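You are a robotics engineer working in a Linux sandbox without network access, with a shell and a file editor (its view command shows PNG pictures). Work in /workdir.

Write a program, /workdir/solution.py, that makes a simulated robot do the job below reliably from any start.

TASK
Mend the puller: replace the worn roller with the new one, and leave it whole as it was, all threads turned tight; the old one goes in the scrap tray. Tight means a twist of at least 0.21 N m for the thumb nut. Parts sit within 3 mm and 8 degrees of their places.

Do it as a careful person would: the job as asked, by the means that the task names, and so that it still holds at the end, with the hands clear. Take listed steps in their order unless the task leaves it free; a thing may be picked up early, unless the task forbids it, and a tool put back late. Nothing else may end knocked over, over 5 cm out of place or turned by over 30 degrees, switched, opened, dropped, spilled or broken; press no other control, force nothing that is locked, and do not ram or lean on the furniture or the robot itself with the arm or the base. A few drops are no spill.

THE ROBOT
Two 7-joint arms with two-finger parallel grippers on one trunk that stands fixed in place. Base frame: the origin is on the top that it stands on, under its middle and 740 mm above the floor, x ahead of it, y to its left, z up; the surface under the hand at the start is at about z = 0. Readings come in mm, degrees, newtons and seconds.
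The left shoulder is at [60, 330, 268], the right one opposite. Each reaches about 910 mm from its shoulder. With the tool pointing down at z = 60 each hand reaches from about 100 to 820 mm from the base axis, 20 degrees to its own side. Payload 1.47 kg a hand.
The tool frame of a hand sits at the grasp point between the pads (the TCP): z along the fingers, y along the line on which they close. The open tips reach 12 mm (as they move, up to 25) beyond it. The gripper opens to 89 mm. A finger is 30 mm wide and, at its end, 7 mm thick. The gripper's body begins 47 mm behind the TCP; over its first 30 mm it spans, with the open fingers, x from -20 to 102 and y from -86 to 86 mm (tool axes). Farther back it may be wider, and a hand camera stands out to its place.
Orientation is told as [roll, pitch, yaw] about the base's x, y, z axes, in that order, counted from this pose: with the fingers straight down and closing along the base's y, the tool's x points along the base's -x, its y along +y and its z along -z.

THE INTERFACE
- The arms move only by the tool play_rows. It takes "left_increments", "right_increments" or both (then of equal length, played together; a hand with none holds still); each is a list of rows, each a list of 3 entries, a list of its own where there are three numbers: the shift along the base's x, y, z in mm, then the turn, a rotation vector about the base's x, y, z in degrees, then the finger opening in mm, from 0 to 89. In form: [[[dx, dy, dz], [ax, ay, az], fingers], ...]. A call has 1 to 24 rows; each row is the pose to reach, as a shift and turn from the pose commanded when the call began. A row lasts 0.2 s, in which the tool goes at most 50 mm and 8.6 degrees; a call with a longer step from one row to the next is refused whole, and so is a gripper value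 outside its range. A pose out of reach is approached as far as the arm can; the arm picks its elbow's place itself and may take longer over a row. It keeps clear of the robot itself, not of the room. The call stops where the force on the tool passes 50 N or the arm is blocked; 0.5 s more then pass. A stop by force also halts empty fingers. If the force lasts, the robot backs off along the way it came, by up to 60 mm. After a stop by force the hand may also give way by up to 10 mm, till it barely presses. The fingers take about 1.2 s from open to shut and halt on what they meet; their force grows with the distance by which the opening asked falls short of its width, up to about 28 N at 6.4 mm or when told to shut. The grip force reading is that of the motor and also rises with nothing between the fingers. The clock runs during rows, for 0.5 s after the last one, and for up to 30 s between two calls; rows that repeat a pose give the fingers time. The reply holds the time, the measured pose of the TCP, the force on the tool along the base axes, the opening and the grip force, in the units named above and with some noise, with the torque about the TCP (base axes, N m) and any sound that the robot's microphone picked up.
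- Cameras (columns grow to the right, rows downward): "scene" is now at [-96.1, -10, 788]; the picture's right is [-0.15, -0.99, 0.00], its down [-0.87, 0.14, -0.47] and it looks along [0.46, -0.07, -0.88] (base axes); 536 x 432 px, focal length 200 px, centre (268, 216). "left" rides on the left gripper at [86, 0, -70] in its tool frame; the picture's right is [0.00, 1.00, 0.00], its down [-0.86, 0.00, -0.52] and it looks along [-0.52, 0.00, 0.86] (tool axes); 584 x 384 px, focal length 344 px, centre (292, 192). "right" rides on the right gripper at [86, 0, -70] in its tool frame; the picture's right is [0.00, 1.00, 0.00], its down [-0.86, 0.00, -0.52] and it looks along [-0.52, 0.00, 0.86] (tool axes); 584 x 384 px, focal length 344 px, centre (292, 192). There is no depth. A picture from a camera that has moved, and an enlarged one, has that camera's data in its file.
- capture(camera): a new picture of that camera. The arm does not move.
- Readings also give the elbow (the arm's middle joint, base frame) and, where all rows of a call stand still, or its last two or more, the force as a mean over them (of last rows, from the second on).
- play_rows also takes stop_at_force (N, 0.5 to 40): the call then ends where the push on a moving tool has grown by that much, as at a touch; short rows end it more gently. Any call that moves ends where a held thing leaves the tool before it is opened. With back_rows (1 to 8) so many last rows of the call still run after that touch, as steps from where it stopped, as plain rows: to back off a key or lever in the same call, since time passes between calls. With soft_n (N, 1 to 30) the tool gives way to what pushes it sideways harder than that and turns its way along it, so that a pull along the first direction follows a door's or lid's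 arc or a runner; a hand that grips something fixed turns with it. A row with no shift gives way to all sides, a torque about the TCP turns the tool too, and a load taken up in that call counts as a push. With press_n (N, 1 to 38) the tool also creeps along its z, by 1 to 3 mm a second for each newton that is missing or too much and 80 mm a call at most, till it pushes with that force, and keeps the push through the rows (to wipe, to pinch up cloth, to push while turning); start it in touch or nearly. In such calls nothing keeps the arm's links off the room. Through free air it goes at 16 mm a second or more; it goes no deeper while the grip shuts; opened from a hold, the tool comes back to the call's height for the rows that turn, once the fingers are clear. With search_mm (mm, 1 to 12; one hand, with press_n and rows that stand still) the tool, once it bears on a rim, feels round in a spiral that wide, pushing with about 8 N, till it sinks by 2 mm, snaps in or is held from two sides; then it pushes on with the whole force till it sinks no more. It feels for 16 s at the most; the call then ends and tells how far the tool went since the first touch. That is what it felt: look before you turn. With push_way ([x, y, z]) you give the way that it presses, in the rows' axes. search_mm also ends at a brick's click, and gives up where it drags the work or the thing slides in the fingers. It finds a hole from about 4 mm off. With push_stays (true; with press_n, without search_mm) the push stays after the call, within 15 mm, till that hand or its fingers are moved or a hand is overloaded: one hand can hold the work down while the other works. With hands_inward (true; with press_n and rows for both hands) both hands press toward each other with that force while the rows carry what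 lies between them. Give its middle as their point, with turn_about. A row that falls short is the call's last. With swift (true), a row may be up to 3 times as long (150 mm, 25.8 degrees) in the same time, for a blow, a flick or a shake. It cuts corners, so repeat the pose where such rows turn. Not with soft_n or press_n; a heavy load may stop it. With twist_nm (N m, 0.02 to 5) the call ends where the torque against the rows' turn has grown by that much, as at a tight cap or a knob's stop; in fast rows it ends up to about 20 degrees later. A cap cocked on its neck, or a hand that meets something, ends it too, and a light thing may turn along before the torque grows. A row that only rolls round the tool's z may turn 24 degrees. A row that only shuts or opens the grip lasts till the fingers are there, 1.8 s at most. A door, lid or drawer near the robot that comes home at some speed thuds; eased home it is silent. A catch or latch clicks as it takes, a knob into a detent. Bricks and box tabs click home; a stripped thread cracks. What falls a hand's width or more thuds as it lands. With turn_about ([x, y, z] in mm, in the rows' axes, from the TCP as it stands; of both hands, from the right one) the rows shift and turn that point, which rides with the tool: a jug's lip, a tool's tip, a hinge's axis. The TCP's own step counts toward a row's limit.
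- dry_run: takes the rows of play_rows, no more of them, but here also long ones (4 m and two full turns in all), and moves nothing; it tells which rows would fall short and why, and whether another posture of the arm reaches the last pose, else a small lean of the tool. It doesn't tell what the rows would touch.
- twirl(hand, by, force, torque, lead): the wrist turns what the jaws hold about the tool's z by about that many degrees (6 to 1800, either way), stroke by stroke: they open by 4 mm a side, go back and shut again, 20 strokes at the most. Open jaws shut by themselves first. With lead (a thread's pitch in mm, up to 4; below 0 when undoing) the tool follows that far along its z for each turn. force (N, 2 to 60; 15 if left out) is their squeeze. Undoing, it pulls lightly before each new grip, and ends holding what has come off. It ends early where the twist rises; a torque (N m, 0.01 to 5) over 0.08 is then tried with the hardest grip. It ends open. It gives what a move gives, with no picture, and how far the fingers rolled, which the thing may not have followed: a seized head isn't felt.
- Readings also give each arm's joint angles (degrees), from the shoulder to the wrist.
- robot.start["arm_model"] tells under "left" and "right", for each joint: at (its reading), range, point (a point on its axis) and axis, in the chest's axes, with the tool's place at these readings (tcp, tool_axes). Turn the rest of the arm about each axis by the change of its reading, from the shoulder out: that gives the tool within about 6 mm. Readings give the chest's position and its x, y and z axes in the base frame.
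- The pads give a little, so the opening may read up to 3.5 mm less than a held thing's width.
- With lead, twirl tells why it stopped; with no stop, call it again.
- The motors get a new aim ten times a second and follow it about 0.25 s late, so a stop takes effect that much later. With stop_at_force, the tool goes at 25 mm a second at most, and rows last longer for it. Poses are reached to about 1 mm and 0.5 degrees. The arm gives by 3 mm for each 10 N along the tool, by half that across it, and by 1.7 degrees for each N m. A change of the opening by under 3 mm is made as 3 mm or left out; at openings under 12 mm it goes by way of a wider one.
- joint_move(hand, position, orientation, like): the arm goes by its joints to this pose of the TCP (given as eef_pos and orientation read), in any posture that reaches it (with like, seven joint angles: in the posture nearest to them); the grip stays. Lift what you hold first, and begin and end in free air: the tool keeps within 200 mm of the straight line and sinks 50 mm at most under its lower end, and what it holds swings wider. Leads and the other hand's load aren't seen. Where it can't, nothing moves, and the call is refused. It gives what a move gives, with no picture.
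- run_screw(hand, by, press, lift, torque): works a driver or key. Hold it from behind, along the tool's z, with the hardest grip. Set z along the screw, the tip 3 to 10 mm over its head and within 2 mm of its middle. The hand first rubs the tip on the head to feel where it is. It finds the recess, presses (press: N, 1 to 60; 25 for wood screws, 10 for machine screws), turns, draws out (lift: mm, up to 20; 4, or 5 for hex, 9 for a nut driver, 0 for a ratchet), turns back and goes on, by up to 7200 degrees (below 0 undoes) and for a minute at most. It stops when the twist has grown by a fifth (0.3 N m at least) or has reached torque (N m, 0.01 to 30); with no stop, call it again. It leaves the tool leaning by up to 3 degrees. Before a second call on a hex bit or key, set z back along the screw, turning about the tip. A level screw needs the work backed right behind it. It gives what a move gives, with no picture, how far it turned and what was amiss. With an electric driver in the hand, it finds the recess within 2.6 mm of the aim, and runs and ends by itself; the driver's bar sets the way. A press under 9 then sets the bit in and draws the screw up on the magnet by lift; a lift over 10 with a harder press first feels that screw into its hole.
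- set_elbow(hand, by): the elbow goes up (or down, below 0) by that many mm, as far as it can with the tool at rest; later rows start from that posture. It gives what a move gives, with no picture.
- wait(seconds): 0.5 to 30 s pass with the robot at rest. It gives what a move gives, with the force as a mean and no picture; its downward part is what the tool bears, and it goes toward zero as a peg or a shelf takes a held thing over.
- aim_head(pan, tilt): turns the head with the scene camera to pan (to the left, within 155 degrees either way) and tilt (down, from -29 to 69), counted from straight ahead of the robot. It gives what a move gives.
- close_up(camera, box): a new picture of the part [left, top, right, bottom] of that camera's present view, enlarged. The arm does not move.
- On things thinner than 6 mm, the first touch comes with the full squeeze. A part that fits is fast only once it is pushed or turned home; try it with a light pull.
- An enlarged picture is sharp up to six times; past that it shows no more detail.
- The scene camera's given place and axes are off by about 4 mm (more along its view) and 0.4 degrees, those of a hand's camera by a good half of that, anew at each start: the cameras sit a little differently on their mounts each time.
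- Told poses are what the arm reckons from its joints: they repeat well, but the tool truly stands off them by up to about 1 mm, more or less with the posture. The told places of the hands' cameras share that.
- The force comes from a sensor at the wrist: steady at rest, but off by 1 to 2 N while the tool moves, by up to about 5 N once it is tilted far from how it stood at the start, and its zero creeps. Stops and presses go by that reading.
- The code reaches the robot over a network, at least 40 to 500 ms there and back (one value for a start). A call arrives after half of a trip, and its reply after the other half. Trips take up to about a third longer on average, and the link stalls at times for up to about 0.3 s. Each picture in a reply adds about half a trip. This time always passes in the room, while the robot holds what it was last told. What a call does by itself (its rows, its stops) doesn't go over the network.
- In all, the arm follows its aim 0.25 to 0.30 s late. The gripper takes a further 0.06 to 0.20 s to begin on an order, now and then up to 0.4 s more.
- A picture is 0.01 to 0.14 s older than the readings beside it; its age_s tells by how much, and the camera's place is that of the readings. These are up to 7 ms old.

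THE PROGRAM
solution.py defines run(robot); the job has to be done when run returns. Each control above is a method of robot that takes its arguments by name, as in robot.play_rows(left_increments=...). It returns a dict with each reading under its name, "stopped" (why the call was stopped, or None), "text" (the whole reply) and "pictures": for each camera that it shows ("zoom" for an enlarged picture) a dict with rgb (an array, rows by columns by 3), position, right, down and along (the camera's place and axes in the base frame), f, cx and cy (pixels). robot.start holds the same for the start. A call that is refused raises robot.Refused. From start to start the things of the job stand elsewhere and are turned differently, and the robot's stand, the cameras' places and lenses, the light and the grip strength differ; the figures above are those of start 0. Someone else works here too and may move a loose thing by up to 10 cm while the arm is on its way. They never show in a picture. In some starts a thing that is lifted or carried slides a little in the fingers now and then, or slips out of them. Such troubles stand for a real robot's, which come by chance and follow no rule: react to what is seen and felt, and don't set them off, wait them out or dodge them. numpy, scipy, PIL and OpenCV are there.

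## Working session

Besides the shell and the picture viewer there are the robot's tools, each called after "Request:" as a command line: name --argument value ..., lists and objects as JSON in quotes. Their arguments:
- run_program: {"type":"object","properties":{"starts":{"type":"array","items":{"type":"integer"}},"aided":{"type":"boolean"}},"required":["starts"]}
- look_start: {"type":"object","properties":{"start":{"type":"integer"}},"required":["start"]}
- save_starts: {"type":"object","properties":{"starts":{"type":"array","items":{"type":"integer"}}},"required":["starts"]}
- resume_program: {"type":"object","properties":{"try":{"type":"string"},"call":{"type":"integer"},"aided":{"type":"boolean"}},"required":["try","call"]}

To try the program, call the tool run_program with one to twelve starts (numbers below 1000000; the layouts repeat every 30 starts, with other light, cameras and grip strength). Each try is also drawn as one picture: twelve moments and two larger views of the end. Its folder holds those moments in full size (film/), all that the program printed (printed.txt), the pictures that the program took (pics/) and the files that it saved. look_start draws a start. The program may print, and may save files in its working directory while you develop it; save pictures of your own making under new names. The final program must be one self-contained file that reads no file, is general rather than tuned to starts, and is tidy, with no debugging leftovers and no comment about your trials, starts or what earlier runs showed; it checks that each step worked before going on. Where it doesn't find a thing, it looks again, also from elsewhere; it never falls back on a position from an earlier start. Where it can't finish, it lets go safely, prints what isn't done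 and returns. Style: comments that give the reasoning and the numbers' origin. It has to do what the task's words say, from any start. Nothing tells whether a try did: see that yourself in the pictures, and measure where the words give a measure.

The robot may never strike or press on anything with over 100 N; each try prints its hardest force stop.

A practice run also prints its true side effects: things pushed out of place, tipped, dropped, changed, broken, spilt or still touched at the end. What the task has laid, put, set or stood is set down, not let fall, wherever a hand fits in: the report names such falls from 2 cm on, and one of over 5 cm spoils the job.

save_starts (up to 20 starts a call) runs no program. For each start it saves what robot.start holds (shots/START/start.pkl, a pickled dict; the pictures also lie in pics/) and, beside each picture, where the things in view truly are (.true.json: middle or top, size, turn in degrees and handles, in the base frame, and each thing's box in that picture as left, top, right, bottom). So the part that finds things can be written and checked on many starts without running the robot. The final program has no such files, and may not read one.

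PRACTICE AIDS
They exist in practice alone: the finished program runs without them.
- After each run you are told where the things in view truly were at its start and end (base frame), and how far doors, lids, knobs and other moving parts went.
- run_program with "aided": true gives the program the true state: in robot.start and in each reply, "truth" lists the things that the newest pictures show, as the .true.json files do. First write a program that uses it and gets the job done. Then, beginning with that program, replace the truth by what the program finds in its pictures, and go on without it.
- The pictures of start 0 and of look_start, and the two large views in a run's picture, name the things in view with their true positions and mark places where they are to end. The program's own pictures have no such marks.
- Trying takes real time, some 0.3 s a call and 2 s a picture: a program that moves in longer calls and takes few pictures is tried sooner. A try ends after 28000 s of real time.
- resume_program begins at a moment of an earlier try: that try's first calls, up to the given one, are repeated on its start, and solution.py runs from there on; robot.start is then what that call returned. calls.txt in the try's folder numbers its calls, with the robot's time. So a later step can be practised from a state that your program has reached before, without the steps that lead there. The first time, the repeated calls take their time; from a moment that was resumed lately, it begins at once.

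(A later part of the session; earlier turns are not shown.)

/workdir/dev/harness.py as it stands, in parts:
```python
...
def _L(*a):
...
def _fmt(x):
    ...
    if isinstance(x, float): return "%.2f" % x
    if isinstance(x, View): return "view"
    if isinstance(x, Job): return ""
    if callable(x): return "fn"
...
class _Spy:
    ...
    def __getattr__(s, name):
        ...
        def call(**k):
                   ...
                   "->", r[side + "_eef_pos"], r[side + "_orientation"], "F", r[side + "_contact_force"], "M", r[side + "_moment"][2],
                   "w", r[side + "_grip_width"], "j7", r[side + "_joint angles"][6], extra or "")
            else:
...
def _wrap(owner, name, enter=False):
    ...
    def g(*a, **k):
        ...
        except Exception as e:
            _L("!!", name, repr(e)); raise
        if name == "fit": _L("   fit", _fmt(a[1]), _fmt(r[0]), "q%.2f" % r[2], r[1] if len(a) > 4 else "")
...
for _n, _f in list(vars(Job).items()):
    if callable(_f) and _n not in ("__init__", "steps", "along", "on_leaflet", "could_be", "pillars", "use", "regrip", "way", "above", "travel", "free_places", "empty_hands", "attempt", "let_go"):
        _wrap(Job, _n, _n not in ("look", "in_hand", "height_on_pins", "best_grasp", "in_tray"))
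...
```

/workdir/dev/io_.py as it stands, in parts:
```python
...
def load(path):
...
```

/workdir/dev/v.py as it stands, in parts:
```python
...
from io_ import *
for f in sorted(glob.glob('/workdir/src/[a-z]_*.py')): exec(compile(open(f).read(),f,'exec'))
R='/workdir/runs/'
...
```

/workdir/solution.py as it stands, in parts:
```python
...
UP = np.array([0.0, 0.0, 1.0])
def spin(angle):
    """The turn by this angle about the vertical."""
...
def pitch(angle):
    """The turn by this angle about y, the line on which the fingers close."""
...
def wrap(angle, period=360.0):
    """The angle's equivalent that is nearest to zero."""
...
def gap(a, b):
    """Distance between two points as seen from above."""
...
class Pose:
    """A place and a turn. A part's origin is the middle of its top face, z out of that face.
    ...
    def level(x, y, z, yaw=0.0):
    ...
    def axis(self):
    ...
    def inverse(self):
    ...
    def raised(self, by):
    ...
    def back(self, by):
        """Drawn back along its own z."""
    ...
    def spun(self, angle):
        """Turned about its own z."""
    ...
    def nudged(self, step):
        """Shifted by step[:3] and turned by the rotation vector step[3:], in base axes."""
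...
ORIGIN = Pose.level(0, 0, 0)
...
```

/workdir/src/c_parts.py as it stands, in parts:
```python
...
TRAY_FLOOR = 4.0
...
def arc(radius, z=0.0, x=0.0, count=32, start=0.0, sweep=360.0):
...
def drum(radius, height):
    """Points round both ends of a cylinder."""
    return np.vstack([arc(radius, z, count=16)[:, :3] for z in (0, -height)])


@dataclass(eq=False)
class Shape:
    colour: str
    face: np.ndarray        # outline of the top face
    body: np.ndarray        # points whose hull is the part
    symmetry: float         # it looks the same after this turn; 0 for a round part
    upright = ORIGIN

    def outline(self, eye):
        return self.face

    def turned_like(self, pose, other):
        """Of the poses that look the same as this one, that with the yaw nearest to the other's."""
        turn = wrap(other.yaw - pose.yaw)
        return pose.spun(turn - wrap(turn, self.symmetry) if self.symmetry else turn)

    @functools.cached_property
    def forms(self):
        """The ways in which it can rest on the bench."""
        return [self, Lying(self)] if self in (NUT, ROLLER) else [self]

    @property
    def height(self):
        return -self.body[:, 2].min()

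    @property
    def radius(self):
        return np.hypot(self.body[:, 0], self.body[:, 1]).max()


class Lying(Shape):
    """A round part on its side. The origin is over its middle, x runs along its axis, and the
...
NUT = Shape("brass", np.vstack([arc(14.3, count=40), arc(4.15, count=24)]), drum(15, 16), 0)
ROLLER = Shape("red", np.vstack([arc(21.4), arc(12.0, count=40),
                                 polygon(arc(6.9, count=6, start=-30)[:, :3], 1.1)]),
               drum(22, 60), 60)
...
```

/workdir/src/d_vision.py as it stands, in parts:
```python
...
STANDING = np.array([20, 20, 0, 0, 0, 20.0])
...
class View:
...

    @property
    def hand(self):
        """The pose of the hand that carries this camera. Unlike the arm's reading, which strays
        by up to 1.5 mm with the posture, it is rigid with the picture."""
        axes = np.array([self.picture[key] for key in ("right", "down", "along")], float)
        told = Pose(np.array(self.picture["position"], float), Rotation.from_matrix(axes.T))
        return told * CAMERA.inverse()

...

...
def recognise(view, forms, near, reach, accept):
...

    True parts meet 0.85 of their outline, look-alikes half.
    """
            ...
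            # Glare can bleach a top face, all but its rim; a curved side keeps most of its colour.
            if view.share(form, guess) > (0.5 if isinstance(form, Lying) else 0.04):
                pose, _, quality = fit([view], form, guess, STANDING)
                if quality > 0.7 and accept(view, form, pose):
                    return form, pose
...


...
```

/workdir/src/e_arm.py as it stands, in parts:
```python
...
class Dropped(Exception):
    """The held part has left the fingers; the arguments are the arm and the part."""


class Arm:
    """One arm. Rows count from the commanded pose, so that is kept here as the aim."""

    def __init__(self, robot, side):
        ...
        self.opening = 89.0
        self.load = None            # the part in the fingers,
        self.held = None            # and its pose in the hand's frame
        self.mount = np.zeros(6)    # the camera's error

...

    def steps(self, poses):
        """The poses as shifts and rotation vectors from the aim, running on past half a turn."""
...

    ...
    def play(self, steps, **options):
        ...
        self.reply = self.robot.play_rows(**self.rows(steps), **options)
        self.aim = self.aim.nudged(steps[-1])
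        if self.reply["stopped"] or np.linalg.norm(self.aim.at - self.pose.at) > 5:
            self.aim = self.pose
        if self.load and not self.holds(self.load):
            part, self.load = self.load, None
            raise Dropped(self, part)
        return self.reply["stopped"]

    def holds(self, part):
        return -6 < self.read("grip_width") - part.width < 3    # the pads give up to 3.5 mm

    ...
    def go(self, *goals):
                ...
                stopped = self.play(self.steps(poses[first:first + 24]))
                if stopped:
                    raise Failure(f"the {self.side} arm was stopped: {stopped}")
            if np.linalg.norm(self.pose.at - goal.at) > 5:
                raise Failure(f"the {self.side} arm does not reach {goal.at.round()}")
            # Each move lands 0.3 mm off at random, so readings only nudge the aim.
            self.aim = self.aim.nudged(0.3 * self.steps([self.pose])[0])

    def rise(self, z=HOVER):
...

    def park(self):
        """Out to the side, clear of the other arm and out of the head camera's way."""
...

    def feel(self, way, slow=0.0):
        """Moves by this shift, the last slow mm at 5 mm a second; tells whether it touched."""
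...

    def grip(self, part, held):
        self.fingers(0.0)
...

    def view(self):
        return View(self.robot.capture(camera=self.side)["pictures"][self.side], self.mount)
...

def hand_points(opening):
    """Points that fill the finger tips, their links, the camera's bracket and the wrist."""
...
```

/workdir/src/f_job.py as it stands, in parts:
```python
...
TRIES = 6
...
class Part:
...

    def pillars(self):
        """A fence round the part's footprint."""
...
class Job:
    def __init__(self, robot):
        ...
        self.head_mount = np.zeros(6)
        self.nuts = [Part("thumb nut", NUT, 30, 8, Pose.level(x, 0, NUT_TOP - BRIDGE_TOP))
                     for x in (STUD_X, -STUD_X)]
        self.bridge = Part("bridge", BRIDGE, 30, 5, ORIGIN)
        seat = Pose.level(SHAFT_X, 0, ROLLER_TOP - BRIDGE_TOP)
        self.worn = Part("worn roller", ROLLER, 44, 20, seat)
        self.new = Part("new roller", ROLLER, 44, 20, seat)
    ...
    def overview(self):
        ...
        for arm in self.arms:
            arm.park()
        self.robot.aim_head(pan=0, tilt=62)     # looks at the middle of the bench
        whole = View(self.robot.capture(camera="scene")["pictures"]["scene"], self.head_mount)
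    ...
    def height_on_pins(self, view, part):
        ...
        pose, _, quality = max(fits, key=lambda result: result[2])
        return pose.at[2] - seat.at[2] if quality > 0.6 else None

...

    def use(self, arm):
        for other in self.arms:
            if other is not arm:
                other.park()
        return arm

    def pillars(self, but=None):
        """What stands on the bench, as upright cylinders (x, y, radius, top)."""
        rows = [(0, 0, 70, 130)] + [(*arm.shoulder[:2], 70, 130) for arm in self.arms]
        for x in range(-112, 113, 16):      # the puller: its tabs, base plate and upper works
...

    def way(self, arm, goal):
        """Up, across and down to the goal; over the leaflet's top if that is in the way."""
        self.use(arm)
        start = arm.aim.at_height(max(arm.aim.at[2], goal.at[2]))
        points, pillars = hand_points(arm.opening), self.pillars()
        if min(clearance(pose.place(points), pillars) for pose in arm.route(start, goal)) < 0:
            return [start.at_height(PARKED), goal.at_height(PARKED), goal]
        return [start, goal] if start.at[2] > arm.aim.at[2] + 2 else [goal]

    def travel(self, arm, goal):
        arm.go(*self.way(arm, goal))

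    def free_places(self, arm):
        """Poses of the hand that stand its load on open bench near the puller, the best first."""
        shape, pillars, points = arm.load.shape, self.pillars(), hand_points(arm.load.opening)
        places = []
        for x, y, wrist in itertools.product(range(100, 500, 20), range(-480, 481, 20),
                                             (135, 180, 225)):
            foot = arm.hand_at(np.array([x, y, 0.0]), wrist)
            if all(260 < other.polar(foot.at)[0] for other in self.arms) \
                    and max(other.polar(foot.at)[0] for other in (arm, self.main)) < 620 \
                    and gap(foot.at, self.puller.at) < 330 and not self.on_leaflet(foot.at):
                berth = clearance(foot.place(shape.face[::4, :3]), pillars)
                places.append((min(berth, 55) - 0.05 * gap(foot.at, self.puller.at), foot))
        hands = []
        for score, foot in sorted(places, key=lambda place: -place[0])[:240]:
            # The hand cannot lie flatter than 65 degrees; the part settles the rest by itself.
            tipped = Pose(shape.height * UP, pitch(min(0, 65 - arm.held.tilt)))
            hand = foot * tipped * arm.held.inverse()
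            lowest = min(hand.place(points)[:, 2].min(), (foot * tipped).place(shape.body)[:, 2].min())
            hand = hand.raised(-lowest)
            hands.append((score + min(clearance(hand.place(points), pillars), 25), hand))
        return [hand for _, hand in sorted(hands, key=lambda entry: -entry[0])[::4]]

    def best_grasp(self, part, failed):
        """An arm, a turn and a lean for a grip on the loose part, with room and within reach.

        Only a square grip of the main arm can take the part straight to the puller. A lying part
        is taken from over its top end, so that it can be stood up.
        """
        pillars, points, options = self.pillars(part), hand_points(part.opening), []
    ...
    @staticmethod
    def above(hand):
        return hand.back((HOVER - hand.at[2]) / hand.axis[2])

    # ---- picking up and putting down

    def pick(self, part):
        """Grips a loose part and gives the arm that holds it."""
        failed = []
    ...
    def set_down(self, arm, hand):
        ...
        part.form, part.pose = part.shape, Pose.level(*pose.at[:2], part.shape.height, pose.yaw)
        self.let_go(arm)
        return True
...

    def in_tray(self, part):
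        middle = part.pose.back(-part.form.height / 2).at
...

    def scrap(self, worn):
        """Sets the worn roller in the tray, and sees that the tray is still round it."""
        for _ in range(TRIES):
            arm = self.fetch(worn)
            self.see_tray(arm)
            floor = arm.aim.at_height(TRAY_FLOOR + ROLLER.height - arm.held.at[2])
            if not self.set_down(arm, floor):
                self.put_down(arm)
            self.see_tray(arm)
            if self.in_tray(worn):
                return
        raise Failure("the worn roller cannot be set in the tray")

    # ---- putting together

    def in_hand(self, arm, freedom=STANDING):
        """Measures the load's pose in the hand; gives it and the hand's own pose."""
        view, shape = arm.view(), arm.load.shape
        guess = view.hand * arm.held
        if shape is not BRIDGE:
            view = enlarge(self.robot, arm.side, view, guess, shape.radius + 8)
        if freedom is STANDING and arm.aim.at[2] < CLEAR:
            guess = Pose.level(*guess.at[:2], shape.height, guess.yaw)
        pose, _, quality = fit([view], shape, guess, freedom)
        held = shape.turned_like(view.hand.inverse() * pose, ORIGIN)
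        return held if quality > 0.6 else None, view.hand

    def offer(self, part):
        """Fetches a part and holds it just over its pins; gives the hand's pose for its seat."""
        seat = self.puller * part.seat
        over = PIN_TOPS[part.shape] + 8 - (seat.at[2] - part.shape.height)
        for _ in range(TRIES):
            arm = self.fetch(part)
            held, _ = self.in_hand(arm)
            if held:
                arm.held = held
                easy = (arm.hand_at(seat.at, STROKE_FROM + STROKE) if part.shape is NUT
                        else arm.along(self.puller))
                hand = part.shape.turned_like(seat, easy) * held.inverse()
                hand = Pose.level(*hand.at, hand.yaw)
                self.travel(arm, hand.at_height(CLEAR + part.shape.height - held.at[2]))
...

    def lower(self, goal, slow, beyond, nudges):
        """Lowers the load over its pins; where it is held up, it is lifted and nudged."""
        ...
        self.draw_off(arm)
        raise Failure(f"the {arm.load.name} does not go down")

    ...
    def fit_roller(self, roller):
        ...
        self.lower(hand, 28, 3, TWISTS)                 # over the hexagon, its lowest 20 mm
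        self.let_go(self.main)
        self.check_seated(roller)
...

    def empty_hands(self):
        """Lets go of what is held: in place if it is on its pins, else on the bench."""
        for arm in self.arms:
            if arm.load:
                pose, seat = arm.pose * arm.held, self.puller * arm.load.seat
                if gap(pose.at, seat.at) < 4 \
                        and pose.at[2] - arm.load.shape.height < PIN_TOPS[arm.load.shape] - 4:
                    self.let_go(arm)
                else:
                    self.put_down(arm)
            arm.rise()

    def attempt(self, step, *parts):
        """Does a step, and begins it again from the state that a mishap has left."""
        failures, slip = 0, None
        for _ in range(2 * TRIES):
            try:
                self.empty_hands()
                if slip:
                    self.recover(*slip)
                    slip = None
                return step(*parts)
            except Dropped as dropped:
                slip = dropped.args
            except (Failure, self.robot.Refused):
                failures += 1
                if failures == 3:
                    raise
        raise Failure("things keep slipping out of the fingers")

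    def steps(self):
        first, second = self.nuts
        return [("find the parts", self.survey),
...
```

View /tmp/a.png

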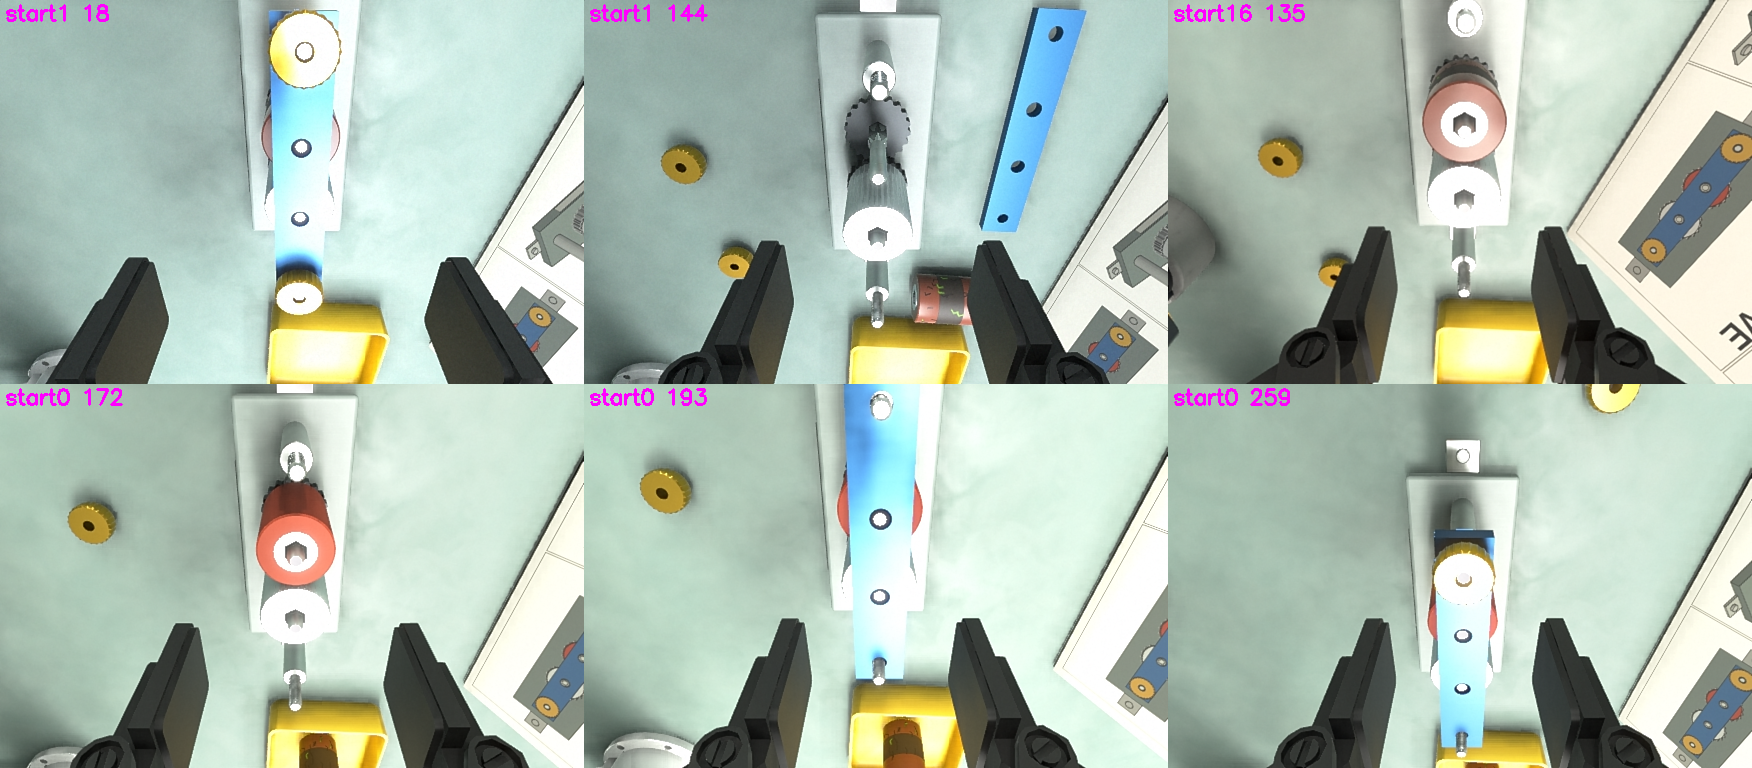

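```bash
cd /workdir && cat > /tmp/ed.py <<'EOF'
def sub(path, old, new, count=1):
    path='/workdir/src/'+path if '/' not in path else path
    s=open(path).read(); assert old in s, (path, old); open(path,'w').write(s.replace(old,new,count))
def between(path, a, b, new):
    path='/workdir/src/'+path if '/' not in path else path
    s=open(path).read(); i=s.index(a); j=s.index(b,i+1); open(path,'w').write(s[:i]+new+s[j:])
EOF
python - <<'EOF'
exec(open('/tmp/ed.py').read())
p='d_vision.py'
sub(p,"(0.5 if isinstance(form, Lying) else 0.04)","(0.2 if isinstance(form, Lying) else 0.03)")
sub(p,"True parts meet 0.85 of their outline, look-alikes half.","True parts meet 0.8 of their outline or more, other things under half.")
sub(p,"if quality > 0.7 and accept","if quality > 0.65 and accept")
p='e_arm.py'
sub(p,'''class Arm:
''','''@dataclass
class Grip:
    part: "Part"
    form: Shape             # in which it is to be set down
    held: Pose              # the pose of that form in the hand's frame
    width: float            # between the fingers

    @property
    def opening(self):
        return self.width + 20


class Arm:
''')
sub(p,'''        self.load = None            # the part in the fingers,
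        self.held = None            # and its pose in the hand's frame
''','''        self.load = None            # the grip on what it holds
        self.parked = None          # the shoulder's swivel while it is parked
''')
sub(p,'''        self.aim = self.aim.nudged(steps[-1])
''','''        self.aim, self.parked = self.aim.nudged(steps[-1]), None
''')
sub(p,'''            part, self.load = self.load, None
            raise Dropped(self, part)''','''            part, self.load = self.load.part, None
            raise Dropped(part)''')
sub(p,'"""The held part has left the fingers; the arguments are the arm and the part."""','"""The part that is the argument is not in the fingers, where it should be."""')
sub(p,'''    def holds(self, part):
        return -6 < self.read("grip_width") - part.width < 3 ''','''    def holds(self, grip):
        return -6 < self.read("grip_width") - grip.width < 3 ''')
between(p,'    def park(','    def feel(','''    def park(self, swivel=0.0):
        """Out to the side and out of the head camera's way.

        The upper arm stands upright there, so the first joint can turn on by the swivel while
        the third turns back. That swings the shoulder's housing away from the other arm's work.
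        """
        place = self.hand_at(self.shoulder * [1, 1, 0] + spin(70 * self.sign).apply([440, 0, PARKED]),
                             180)
        if self.parked is None:
            self.rise(PARKED)
            self.go(place)
        if self.parked != swivel:
            self.reply = self.robot.joint_move(
                hand=self.side, position=place.at.tolist(), orientation=[0, 0, place.yaw],
                like=[-70 - swivel, 0, swivel, 100, 0, 80, 0])
            self.aim, self.parked = place, swivel

''')
between(p,'    def grip(','    def view(','''    def grip(self, grip):
        """Shuts the fingers; opens them again if they meet something else or nothing."""
        self.fingers(0.0)
        if self.holds(grip):
            self.load = grip
        else:
            self.fingers(grip.opening)
        return self.load is not None

''')
p='f_job.py'
between(p,'@dataclass(eq=False)\nclass Part','    def pillars(self):','''@dataclass(eq=False)
class Part:
    name: str
    shape: Shape
    depth: float = 0        # of a grip's middle under the top face
    seat: Pose = None       # its place in the puller's frame
    scrap: bool = False     # then it need not be stood up if it has fallen over
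    pose: Pose = None       # where it was last seen loose; None in the puller or in a hand
    form: Shape = None      # how it rests there: its shape, or that lying on its side

    def grasp(self, pose, form, turn=0.0, lean=0.0):
        """The hand's pose and the grip, with the hand turned and leant by so much on the part.

        The tips go 12 mm past the grip's middle, or till 2 mm over what the part rests on.
        """
        turned, floor = pose.spun(turn), pose.at[2] - form.height
        width, depth = self.shape.width, self.depth
        if form is self.shape:
            pose = turned
        elif turn % 180:                        # by its ends
            width, depth = self.shape.height, form.height / 2
        elif lean > 0 or self.scrap:
            pose, depth = turned, form.height / 2
        else:                                   # from over its top end, which can stand it up
            pose, form = turned * form.upright, self.shape
        middle = Pose(pose.back(-depth).at, turned.turn * pitch(lean))
        room = middle.at[2] - floor - 2 - 15 * abs(np.sin(np.radians(lean)))    # 15: half a finger
        hand = middle.back(TIPS - min(12, room / np.cos(np.radians(lean))))
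        return hand, Grip(self, form, hand.inverse() * pose, width)

''')
sub(p,'NUT, 30, 8,','NUT, 8,'); sub(p,'BRIDGE, 30, 5,','BRIDGE, 5,')
sub(p,'"worn roller", ROLLER, 44, 20, seat)','"worn roller", ROLLER, 20, seat, scrap=True)'); sub(p,'ROLLER, 44, 20,','ROLLER, 20,')
sub('c_parts.py','''    @property
    def radius(self):''','''    @property
    def width(self):
        return np.ptp(self.body[:, 1])

    @property
    def radius(self):''')
sub('c_parts.py','arc(radius, z, count=16)[:, :3]','arc(radius, z, count=18)[:, :3]')
sub(p,'''            arm.park()
        self.robot.aim_head''','''            arm.park(arm.parked or 0)
        self.robot.aim_head''')
sub(p,"pose.at[2] - seat.at[2] if quality > 0.6 else None","pose.at[2] - seat.at[2] if quality > 0.65 else None")
between(p,'    def use(','    def pillars(self, but','''    def use(self, arm):
        for other in self.arms:
            if other is not arm:
                other.park(100)
            elif arm.parked:
                arm.park(0)
        return arm

''')
between(p,'    def way(','    def in_tray(','''    def way(self, arm, goal):
        """Up, across and down to the goal; no higher than the leaflet asks for."""
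        points, pillars = hand_points(self.use(arm).opening), self.pillars()
        for z in np.arange(goal.at[2], max(PARKED, goal.at[2]) + 40, 40):
            start, end = arm.aim.at_height(max(arm.aim.at[2], z)), goal.at_height(z)
            if all(clearance(pose.place(points), pillars) > 0 for pose in arm.route(start, end)):
                break
        return [start] * bool(z > arm.aim.at[2] + 2) + [end] * bool(z > goal.at[2]) + [goal]

    def travel(self, arm, goal):
        arm.go(*self.way(arm, goal))

    def free_places(self, arm):
        """Poses of the hand that set its load on open bench near the puller, the best first."""
        grip, pillars, points = arm.load, self.pillars(), hand_points(arm.load.opening)
        footprint = np.vstack([grip.form.body * [k, k, 0] for k in (0.25, 0.65, 1)])
        places = []
        for x, y, wrist in itertools.product(range(100, 500, 20), range(-480, 481, 20),
                                             (135, 180, 225)):
            foot = arm.hand_at(np.array([x, y, 0.0]), wrist)
            if all(gap(foot.at, other.shoulder) > 260 for other in self.arms) \\
                    and all(gap(foot.at, user.shoulder) < 620 for user in (arm, self.main)) \\
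                    and gap(foot.at, self.puller.at) < 330 and not self.on_leaflet(foot.at):
                berth = clearance(foot.place(footprint), pillars)
                places.append((min(berth, 55) - 0.05 * gap(foot.at, self.puller.at), foot))
        # The hand cannot lie flatter than 65 degrees; the part settles the rest by itself.
        rest = Pose(grip.form.height * UP, pitch(min(0, 65 - grip.held.tilt)))
        hand = rest * grip.held.inverse()
        hand = hand.raised(-min(hand.place(points)[:, 2].min(), rest.place(grip.form.body)[:, 2].min()))
        hands = [(score + min(clearance((foot * hand).place(points), pillars), 25), foot * hand)
                 for score, foot in sorted(places, key=lambda place: -place[0])[:240]]
        return [hand for _, hand in sorted(hands, key=lambda entry: -entry[0])[::3]]

    def is_final(self, arm, grip):
        """Whether this grip can take the part straight to where it belongs."""
        return arm is self.main and grip.held.tilt < 1 \\
            and (grip.form is grip.part.shape or grip.part.scrap)

    def best_grasp(self, part, failed):
        """An arm, a turn and a lean for a grip on the loose part, with room and within reach."""
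        pillars, options = self.pillars(part), []
        step = 90 if part.form is not part.shape else part.shape.symmetry or 30
        for choice in itertools.product(self.arms, range(0, 360, step), (0, 15, -15, 30, -30, 45)):
            arm, turn, lean = choice
            hand, grip = part.grasp(part.pose, part.form, turn, lean)
            room = clearance(hand.place(hand_points(grip.opening)), pillars)
            strain = abs(arm.wrist(hand) - 180)
            if strain < 150 and room > -6:      # the model has that to spare
                score = min(room, 15) - strain / 30 - grip.held.tilt / 5 + 5 * (arm is self.main) \\
                    + 15 * self.is_final(arm, grip) + 30 * (grip.form is not part.form) \\
                    - 20 * failed.count(choice)
                options.append((score, choice, hand))
        for _, choice, hand in sorted(options, key=lambda option: -option[0]):
            if choice[0].reaches(self.way(choice[0], above(hand)) + [hand]):
                return choice
        raise Failure(f"no hand can get at the {part.name}")

    # ---- picking up and putting down

    def pick(self, part):
        """Grips a loose part and gives the arm that holds it."""
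        failed = []
        for _ in range(2 * TRIES):
            arm, turn, lean = self.best_grasp(part, failed)
            if self.approach(arm, part, turn, lean):
                hand, grip = part.grasp(part.pose, part.form, turn, lean)
                if arm.sink(hand, 5, way=-hand.axis) < 3 and arm.grip(grip):
                    part.pose = None
                    return arm
                failed.append((arm, turn, lean))
        raise Failure(f"the {part.name} cannot be picked up")

    def approach(self, arm, part, turn, lean):
        """Brings the open fingers to 50 mm from the grip; tells whether the part is still there.

        Someone may shift the part meanwhile, so it is looked at from above and again from close.
        """
        form = part.form
        hand, grip = part.grasp(part.pose, form, turn, lean)
        self.travel(arm, above(hand))
        arm.fingers(grip.opening)
        for far in (True, False):
            before = part.pose
            if not self.look(arm, part, 130 if far else 20):
                if far:
                    self.search(part)
                return False
            if part.form is not form or gap(part.pose.at, before.at) > 15 \\
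                    or abs(wrap(part.pose.yaw - before.yaw)) > 12:
                return False
            distance = (arm.aim.at - hand.at) @ hand.axis
            hand, _ = part.grasp(part.pose, form, turn, lean)
            arm.go(hand.back(distance))
            if far and arm.sink(hand.back(50), way=-hand.axis) > 2:
                return False
        return True

    def set_down(self, arm, hand):
        """Lowers the load till it rests, and lets go; not if something holds it up early."""
        grip = arm.load
        if arm.sink(hand, 12, 5) > 15:
            return False
        pose = arm.pose * grip.held
        grip.part.form = grip.form
        grip.part.pose = Pose.level(*pose.at[:2], grip.form.height, pose.yaw)
        arm.let_go()
        return True

    def put_down(self, arm):
        """Sets the load on a free place of the bench that it can be carried to low down."""
        blocked = []
        for hand in self.free_places(arm):
            way = self.way(arm, hand.raised(CLEAR))
            low = all(pose.at[2] < max(hand.at[2] + CLEAR, arm.aim.at[2]) + 2 for pose in way)
            if low and all(gap(hand.at, at) > 80 for at in blocked) and arm.reaches(way + [hand]):
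                arm.go(*way)
                if self.set_down(arm, hand):
                    return
                blocked.append(hand.at)
        raise Failure(f"there is no room to put the {arm.load.part.name} down")

    def fetch(self, part):
        """Gets the part into a final grip, by way of a free place on the bench where need be."""
        for _ in range(TRIES):
            arm = self.pick(part) if part.pose else self.lift_off(part)
            if self.is_final(arm, arm.load):
                return arm
            self.put_down(arm)
        raise Failure(f"the {part.name} cannot be got into a good grip")

    # ---- taking apart

    def reach_down(self, part, yaw):
        """Brings the open fingers round a part in the puller, and gives the grip."""
        arm = self.main
        hand, grip = part.grasp(Pose.level(*(self.puller * part.seat).at, yaw), part.shape)
        self.travel(arm, hand.at_height(HOVER))
        arm.fingers(grip.opening)
        arm.go(hand.raised(45))
        if arm.sink(hand, 5) > 2.5:
            raise Failure(f"the fingers do not get round the {part.name}")
        return grip

    def regrip(self, nut, wrist, height):
        """Lets the nut go, swings the hand back and grips again, height over the nut's seat."""
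        arm = self.main
        hand, grip = nut.grasp(arm.hand_at((self.puller * nut.seat).at + height * UP, wrist), NUT)
        arm.fingers(grip.width + 10)
        if abs(wrist - arm.wrist(arm.aim)) > 3:
            arm.roll(wrist - arm.wrist(arm.aim), hand.at[2] - arm.aim.at[2])
        if np.linalg.norm(arm.aim.at - hand.at) > 0.3 or arm.aim.tilt > 0.3:
            arm.go(hand)
        if not arm.grip(grip):
            raise Dropped(nut)

    def unscrew(self, nut):
        """Turns the nut off in strokes, the hand rising with the thread, till a pull frees it."""
        arm = self.main
        self.reach_down(nut, arm.hand_at((self.puller * nut.seat).at, STROKE_FROM).yaw)
        height = 0.0
        for _ in range(25):         # 10 strokes do if the fingers never slip
            self.regrip(nut, STROKE_FROM, height)
            arm.roll(STROKE, STROKE_RISE)
            if abs(arm.read("moment")[2]) < 0.1:        # else it is still fast and they slipped
                height = min(height + STROKE_RISE, THREAD + 0.5)
            if height > THREAD:
                before = arm.read("contact_force")[2]
                arm.play([np.r_[2.5 * UP, 0, 0, 0]])    # against the thread that makes 8 N
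                if before - arm.read("contact_force")[2] < 3:
                    return self.draw_off(arm)
        raise Failure("a thumb nut does not come off")

    def draw_off(self, arm):
        """Draws the load up till it is clear of its pins, giving way to them."""
        clear = CLEAR + arm.load.form.height - arm.load.held.at[2]
        for _ in range(TRIES):
            if not arm.feel((clear - arm.aim.at[2]) * UP):
                return arm
            arm.give_way()
        raise Failure(f"the {arm.load.part.name} sticks")

    def lift_off(self, part):
        if part.shape is NUT:
            return self.unscrew(part)
        if not self.main.grip(self.reach_down(part, self.main.along(self.puller).yaw)):
            raise Dropped(part)
        return self.draw_off(self.main)

    def take_off(self, part):
        if part.pose is None:
            self.put_down(self.lift_off(part))

''')
between(p,'    def scrap(','    def lower(','''    def scrap(self, worn):
        """Sets the worn roller in the tray, and sees that the tray is still round it."""
        for _ in range(TRIES):
            arm = self.fetch(worn)
            self.see_tray(arm)
            floor = arm.aim.at_height(TRAY_FLOOR + arm.load.form.height - arm.load.held.at[2])
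            if not self.set_down(arm, floor):
                self.put_down(arm)
            self.see_tray(arm)
            if self.in_tray(worn):
                return
        raise Failure("the worn roller cannot be set in the tray")

    # ---- putting together

    def in_hand(self, arm):
        """Measures the load's pose in the hand; gives it (None if not seen) and the hand's own."""
        view, shape = arm.view(), arm.load.form
        guess = view.hand * arm.load.held
        if shape is not BRIDGE:
            view = enlarge(self.robot, arm.side, view, guess, shape.radius + 8)
        if abs(guess.at[2] - shape.height) < 2:         # it still stands on the bench
            guess = Pose.level(*guess.at[:2], shape.height, guess.yaw)
        pose, _, quality = fit([view], shape, guess, STANDING)
        held = shape.turned_like(view.hand.inverse() * pose, ORIGIN)
        return held if quality > 0.65 else None, view.hand

    def offer(self, part):
        """Fetches a part and holds it just over its pins; gives the hand's pose for its seat."""
        seat = self.puller * part.seat
        over = PIN_TOPS[part.shape] + 8 - (seat.at[2] - part.shape.height)
        for _ in range(TRIES):
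            arm = self.fetch(part)
            held, _ = self.in_hand(arm)
            if held:
                arm.load.held = held
                easy = (arm.hand_at(seat.at, STROKE_FROM + STROKE) if part.shape is NUT
                        else arm.along(self.puller))
                hand = part.shape.turned_like(seat, easy) * held.inverse()
                hand = Pose.level(*hand.at, hand.yaw)
                self.travel(arm, hand.at_height(CLEAR + part.shape.height - held.at[2]))
                arm.go(hand.raised(over))
                now, seen = self.in_hand(arm)
                if now and gap(now.at, held.at) < 0.7:
                    miss = seat.at - (seen * now).at    # a third of it is this landing's scatter
                    return Pose.level(*(arm.aim.at + 0.7 * miss)[:2], hand.at[2], hand.yaw)
            self.put_down(arm)          # it has slid in the fingers: grip it afresh
        raise Failure(f"the {part.name} keeps sliding in the fingers")

''')
sub(p,'the {arm.load.name} does not go down','the {arm.load.part.name} does not go down')
s=open('/workdir/src/'+p).read().replace('self.let_go(self.main)','self.main.let_go()').replace('self.let_go(arm)','arm.let_go()'); open('/workdir/src/'+p,'w').write(s)
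sub('e_arm.py','    def view(self):','''    def let_go(self):
        self.fingers(self.load.opening)
        self.rise()

    def view(self):''')
sub('e_arm.py','def hand_points(','''def above(hand):
    """The hand drawn back along its fingers to the height for a look round."""
    return hand.back((HOVER - hand.at[2]) / hand.axis[2])


@functools.cache
def hand_points(''')
between(p,'    def empty_hands(','    def steps(','''    def empty_hands(self):
        """Lets go of what is held: in place if it is on its pins, else on the bench."""
        for arm in self.arms:
            if arm.load:
                part, pose = arm.load.part, arm.pose * arm.load.held
                if gap(pose.at, (self.puller * part.seat).at) < 4 \\
                        and pose.at[2] - part.shape.height < PIN_TOPS[part.shape] - 4:
                    arm.let_go()
                else:
                    self.put_down(arm)
            arm.fingers(arm.opening or 64)
            arm.rise()

    def attempt(self, step, *parts):
        """Does a step, and begins it again from the state that a mishap has left."""
        failures, lost = 0, None
        for _ in range(2 * TRIES):
            try:
                self.empty_hands()
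                if lost and self.inspect(lost) is None:     # else it has dropped onto its pins
                    self.search(lost)
                lost = None
                return step(*parts)
            except Dropped as dropped:
                lost, = dropped.args
            except (Failure, self.robot.Refused):
                failures += 1
                if failures == 3:
                    raise
        raise Failure("things keep slipping out of the fingers")

''')
sub('e_arm.py','''                if stopped:
                    raise Failure(f"the {self.side} arm was stopped: {stopped}")
            if np.linalg.norm(self.pose.at - goal.at) > 5:
                raise Failure(f"the {self.side} arm does not reach {goal.at.round()}")
''','''                if stopped:
                    raise Failure(f"the {self.side} arm was {stopped}")
                miss = self.steps(poses[first:first + 24][-1:])[0] - self.steps([self.pose])[0]
                if np.linalg.norm(miss) > 5:
                    self.aim = self.pose
                    raise Failure(f"the {self.side} arm does not reach {goal.at.round()}")
''')
p='/workdir/dev/harness.py'
sub(p,'_L("!!", name, repr(e))','_L("!!", name, type(e).__name__, _fmt(e.args))')
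sub(p,'    if isinstance(x, View): return "view"','    if isinstance(x, View): return "view"\n    if isinstance(x, Grip): return "grip" + _fmt((x.form, x.held, float(x.width)))')
sub(p,'"let_go")','"is_final")')
sub(p,'''"w", r[side + "_grip_width"], "j7", r[side + "_joint angles"][6]''','''"w", r[side + "_grip_width"], "j137", [round(r[side + "_joint angles"][i]) for i in (0, 2, 6)]''')
EOF
./build.sh dev; python -c "
exec(open('solution.py').read())
print(NUT.width,ROLLER.width,BRIDGE.width,NUT.forms[1].height)"; rm log.txt
```

```text
1397 solution.py
30.0 44.0 30.0 29.772116295183125
```

Request:
run_program --starts '[1,3,16,4,5,6,7,17]' --aided true

```text
start 1: the program ran to its end; ended at 950 s after 558 calls; force stops 0; side effects: none; picture: runs/019_start1/film.png
truly, at the start (base frame, mm): knurled roller middle [330.0, -13.0, 52.0], turned -90.0 degrees; new roller middle [417.0, 193.0, 30.0], turned -138.0 degrees; bearing bridge middle [330.0, 10.0, 89.0], turned -90.0 degrees; thumb nut middle [330.0, 82.0, 102.0], turned -90.0 degrees; thumb nut middle [330.0, -62.0, 102.0], turned -90.0 degrees; worn roller middle [330.0, 33.0, 52.0], turned -90.0 degrees; scrap tray top [360.0, -260.0, 4.0], turned -94.0 degrees; scrap tray middle [360.0, -260.0, 20.0], turned -94.0 degrees; film puller leaflet middle [617.0, -67.0, 133.0], turned -99.0 degrees
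truly, at the end (base frame, mm): knurled roller middle [330.0, -13.0, 52.0], turned -90.0 degrees; new roller middle [330.0, 33.0, 52.0], turned -88.0 degrees; bearing bridge middle [330.0, 10.0, 89.0], turned -90.0 degrees; thumb nut middle [330.0, 82.0, 102.0], turned -36.0 degrees; thumb nut middle [330.0, -62.0, 102.0], turned 23.0 degrees; worn roller middle [359.0, -256.0, 34.0], turned -94.0 degrees; scrap tray top [360.0, -260.0, 4.0], turned -94.0 degrees
The puller is mended.
t=950 calls=558

start 3: the program ran to its end; ended at 644 s after 332 calls; force stops 0; side effects: none; picture: runs/019_start3/film.png
truly, at the start (base frame, mm): knurled roller middle [180.0, 87.0, 52.0], turned -90.0 degrees; new roller middle [75.0, 83.0, 30.0], turned -113.0 degrees; bearing bridge middle [180.0, 110.0, 89.0], turned -90.0 degrees; thumb nut middle [180.0, 182.0, 102.0], turned -90.0 degrees; thumb nut middle [180.0, 38.0, 102.0], turned -90.0 degrees; worn roller middle [180.0, 133.0, 52.0], turned -90.0 degrees; scrap tray top [210.0, -160.0, 4.0], turned -94.0 degrees; film puller leaflet middle [482.0, -9.0, 133.0], turned -84.0 degrees; scrap tray middle [210.0, -160.0, 20.0], turned -94.0 degrees
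truly, at the end (base frame, mm): knurled roller middle [180.0, 87.0, 52.0], turned -90.0 degrees; new roller middle [180.0, 132.0, 52.0], turned -91.0 degrees; bearing bridge middle [181.0, 110.0, 89.0], turned -90.0 degrees; thumb nut middle [180.0, 182.0, 102.0], turned 62.0 degrees; thumb nut middle [180.0, 38.0, 102.0], turned 11.0 degrees; worn roller middle [207.0, -155.0, 34.0], turned -94.0 degrees
The puller is mended.
t=644 calls=332

start 16: the program ran to its end; ended at 906 s after 449 calls; force stops 0; side effects: none; picture: runs/019_start16/film.png
truly, at the start (base frame, mm): knurled roller middle [280.0, 87.0, 52.0], turned -90.0 degrees; new roller middle [154.0, 236.0, 30.0], turned -115.0 degrees; bearing bridge middle [280.0, 110.0, 89.0], turned -90.0 degrees; thumb nut middle [280.0, 182.0, 102.0], turned -90.0 degrees; thumb nut middle [280.0, 38.0, 102.0], turned -90.0 degrees; worn roller middle [280.0, 133.0, 52.0], turned -90.0 degrees; scrap tray top [310.0, -160.0, 4.0], turned -94.0 degrees; film puller leaflet middle [533.0, 168.0, 133.0], turned -109.0 degrees; scrap tray middle [310.0, -160.0, 20.0], turned -94.0 degrees
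truly, at the end (base frame, mm): knurled roller middle [280.0, 87.0, 52.0], turned -90.0 degrees; new roller middle [280.0, 133.0, 52.0], turned -30.0 degrees; bearing bridge middle [279.0, 111.0, 89.0], turned -90.0 degrees; thumb nut middle [280.0, 182.0, 102.0], turned 55.0 degrees; thumb nut middle [280.0, 38.0, 102.0], turned 2.0 degrees; worn roller middle [307.0, -160.0, 34.0], turned -94.0 degrees; scrap tray top [310.0, -161.0, 4.0], turned -94.0 degrees
The puller is mended.
t=906 calls=449

start 4: the program ran to its end; ended at 951 s after 518 calls; force stops 0; side effects: none; picture: runs/019_start4/film.png
truly, at the start (base frame, mm): knurled roller middle [230.0, 87.0, 52.0], turned -90.0 degrees; new roller middle [238.0, 278.0, 30.0], turned 167.0 degrees; bearing bridge middle [230.0, 110.0, 89.0], turned -90.0 degrees; thumb nut middle [230.0, 182.0, 102.0], turned -90.0 degrees; thumb nut middle [230.0, 38.0, 102.0], turned -90.0 degrees; worn roller middle [230.0, 133.0, 52.0], turned -90.0 degrees; scrap tray top [260.0, -160.0, 4.0], turned -94.0 degrees; film puller leaflet middle [546.0, 137.0, 133.0], turned -86.0 degrees; scrap tray middle [260.0, -160.0, 20.0], turned -94.0 degrees
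truly, at the end (base frame, mm): knurled roller middle [230.0, 87.0, 52.0], turned -90.0 degrees; new roller middle [230.0, 132.0, 52.0], turned 90.0 degrees; bearing bridge middle [229.0, 110.0, 89.0], turned -90.0 degrees; thumb nut middle [230.0, 182.0, 102.0], turned 51.0 degrees; thumb nut middle [230.0, 38.0, 102.0], turned -83.0 degrees; worn roller middle [257.0, -155.0, 34.0], turned -94.0 degrees
The puller is mended.
t=951 calls=518

start 5: the program ran to its end; ended at 719 s after 352 calls; force stops 0; side effects: none; picture: runs/019_start5/film.png
truly, at the start (base frame, mm): knurled roller middle [280.0, -13.0, 52.0], turned -90.0 degrees; new roller middle [147.0, -3.0, 30.0], turned -35.0 degrees; bearing bridge middle [280.0, 10.0, 89.0], turned -90.0 degrees; thumb nut middle [280.0, 82.0, 102.0], turned -90.0 degrees; thumb nut middle [280.0, -62.0, 102.0], turned -90.0 degrees; worn roller middle [280.0, 33.0, 52.0], turned -90.0 degrees; scrap tray top [310.0, -260.0, 4.0], turned -94.0 degrees; scrap tray middle [310.0, -260.0, 20.0], turned -94.0 degrees; film puller leaflet middle [523.0, 17.0, 133.0], turned -81.0 degrees
truly, at the end (base frame, mm): knurled roller middle [280.0, -13.0, 52.0], turned -90.0 degrees; new roller middle [280.0, 32.0, 52.0], turned -30.0 degrees; bearing bridge middle [280.0, 11.0, 89.0], turned -90.0 degrees; thumb nut middle [280.0, 82.0, 102.0], turned 75.0 degrees; thumb nut middle [280.0, -62.0, 102.0], turned 25.0 degrees; worn roller middle [309.0, -259.0, 34.0], turned -93.0 degrees; scrap tray top [310.0, -260.0, 4.0], turned -94.0 degrees; rod rest middle [250.0, 1045.0, 10.0], turned -90.0 degrees
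The puller is mended.
t=719 calls=352

start 6: the program ran to its end; ended at 1282 s after 817 calls; force stops 0; side effects: none; picture: runs/019_start6/film.png
truly, at the start (base frame, mm): knurled roller middle [230.0, -13.0, 52.0], turned -90.0 degrees; new roller middle [346.0, 89.0, 30.0], turned -91.0 degrees; bearing bridge middle [230.0, 10.0, 89.0], turned -90.0 degrees; thumb nut middle [230.0, 82.0, 102.0], turned -90.0 degrees; thumb nut middle [230.0, -62.0, 102.0], turned -90.0 degrees; worn roller middle [230.0, 33.0, 52.0], turned -90.0 degrees; scrap tray top [260.0, -260.0, 4.0], turned -94.0 degrees; film puller leaflet middle [555.0, -30.0, 133.0], turned -90.0 degrees; scrap tray middle [260.0, -260.0, 20.0], turned -94.0 degrees
truly, at the end (base frame, mm): knurled roller middle [230.0, -13.0, 52.0], turned -90.0 degrees; new roller middle [230.0, 33.0, 52.0], turned -28.0 degrees; bearing bridge middle [229.0, 11.0, 89.0], turned -90.0 degrees; thumb nut middle [335.0, -100.0, 8.0], turned 138.0 degrees; thumb nut middle [300.0, 201.0, 8.0], turned -136.0 degrees; worn roller middle [257.0, -263.0, 34.0], turned -92.0 degrees
Stopped, as the thumb nut does not go down. Not done: screw the first nut tight; screw the second nut tight
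t=1282 calls=817

start 7: the program ran to its end; ended at 628 s after 386 calls; force stops 0; side effects: none; picture: runs/019_start7/film.png
truly, at the start (base frame, mm): knurled roller middle [230.0, 37.0, 52.0], turned -90.0 degrees; new roller middle [119.0, 133.0, 30.0], turned -68.0 degrees; bearing bridge middle [230.0, 60.0, 89.0], turned -90.0 degrees; thumb nut middle [230.0, 132.0, 102.0], turned -90.0 degrees; thumb nut middle [230.0, -12.0, 102.0], turned -90.0 degrees; worn roller middle [230.0, 83.0, 52.0], turned -90.0 degrees; scrap tray top [260.0, -210.0, 4.0], turned -94.0 degrees; film puller leaflet middle [497.0, -73.0, 133.0], turned -80.0 degrees; scrap tray middle [260.0, -210.0, 20.0], turned -94.0 degrees
truly, at the end (base frame, mm): knurled roller middle [230.0, 37.0, 52.0], turned -90.0 degrees; new roller middle [121.0, 62.0, 30.0], turned -39.0 degrees; bearing bridge middle [320.0, -19.0, 5.0], turned -85.0 degrees; thumb nut middle [320.0, 222.0, 8.0], turned -136.0 degrees; thumb nut middle [140.0, -78.0, 8.0], turned -84.0 degrees; worn roller middle [260.0, -208.0, 34.0], turned -94.0 degrees; scrap tray top [260.0, -210.0, 4.0], turned -94.0 degrees
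Stopped, as the new roller does not go down. Not done: fit the new roller; fit the bridge; screw the first nut tight; screw the second nut tight
t=628 calls=386

start 17: the program ran to its end; ended at 960 s after 568 calls; force stops 0; side effects: none; picture: runs/019_start17/film.png
truly, at the start (base frame, mm): knurled roller middle [280.0, 37.0, 52.0], turned -90.0 degrees; new roller middle [178.0, 235.0, 30.0], turned -61.0 degrees; bearing bridge middle [280.0, 60.0, 89.0], turned -90.0 degrees; thumb nut middle [280.0, 132.0, 102.0], turned -90.0 degrees; thumb nut middle [280.0, -12.0, 102.0], turned -90.0 degrees; worn roller middle [280.0, 83.0, 52.0], turned -90.0 degrees; scrap tray top [310.0, -210.0, 4.0], turned -94.0 degrees; film puller leaflet middle [593.0, 32.0, 133.0], turned -92.0 degrees; scrap tray middle [310.0, -210.0, 20.0], turned -94.0 degrees
truly, at the end (base frame, mm): knurled roller middle [280.0, 37.0, 52.0], turned -90.0 degrees; new roller middle [280.0, 83.0, 52.0], turned 30.0 degrees; bearing bridge middle [280.0, 61.0, 89.0], turned -90.0 degrees; thumb nut middle [280.0, 132.0, 102.0], turned 103.0 degrees; thumb nut middle [142.0, 76.0, 8.0], turned 18.0 degrees; worn roller middle [310.0, -211.0, 34.0], turned -94.0 degrees; scrap tray top [310.0, -210.0, 4.0], turned -94.0 degrees; film puller leaflet middle [593.0, 32.0, 133.0], turned -92.0 degrees
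Stopped, as the right arm does not reach [367. 180. 330.]. Not done: screw the second nut tight
The hands are not clear: the right arm does not reach [365. 180. 330.]
t=960 calls=568
```

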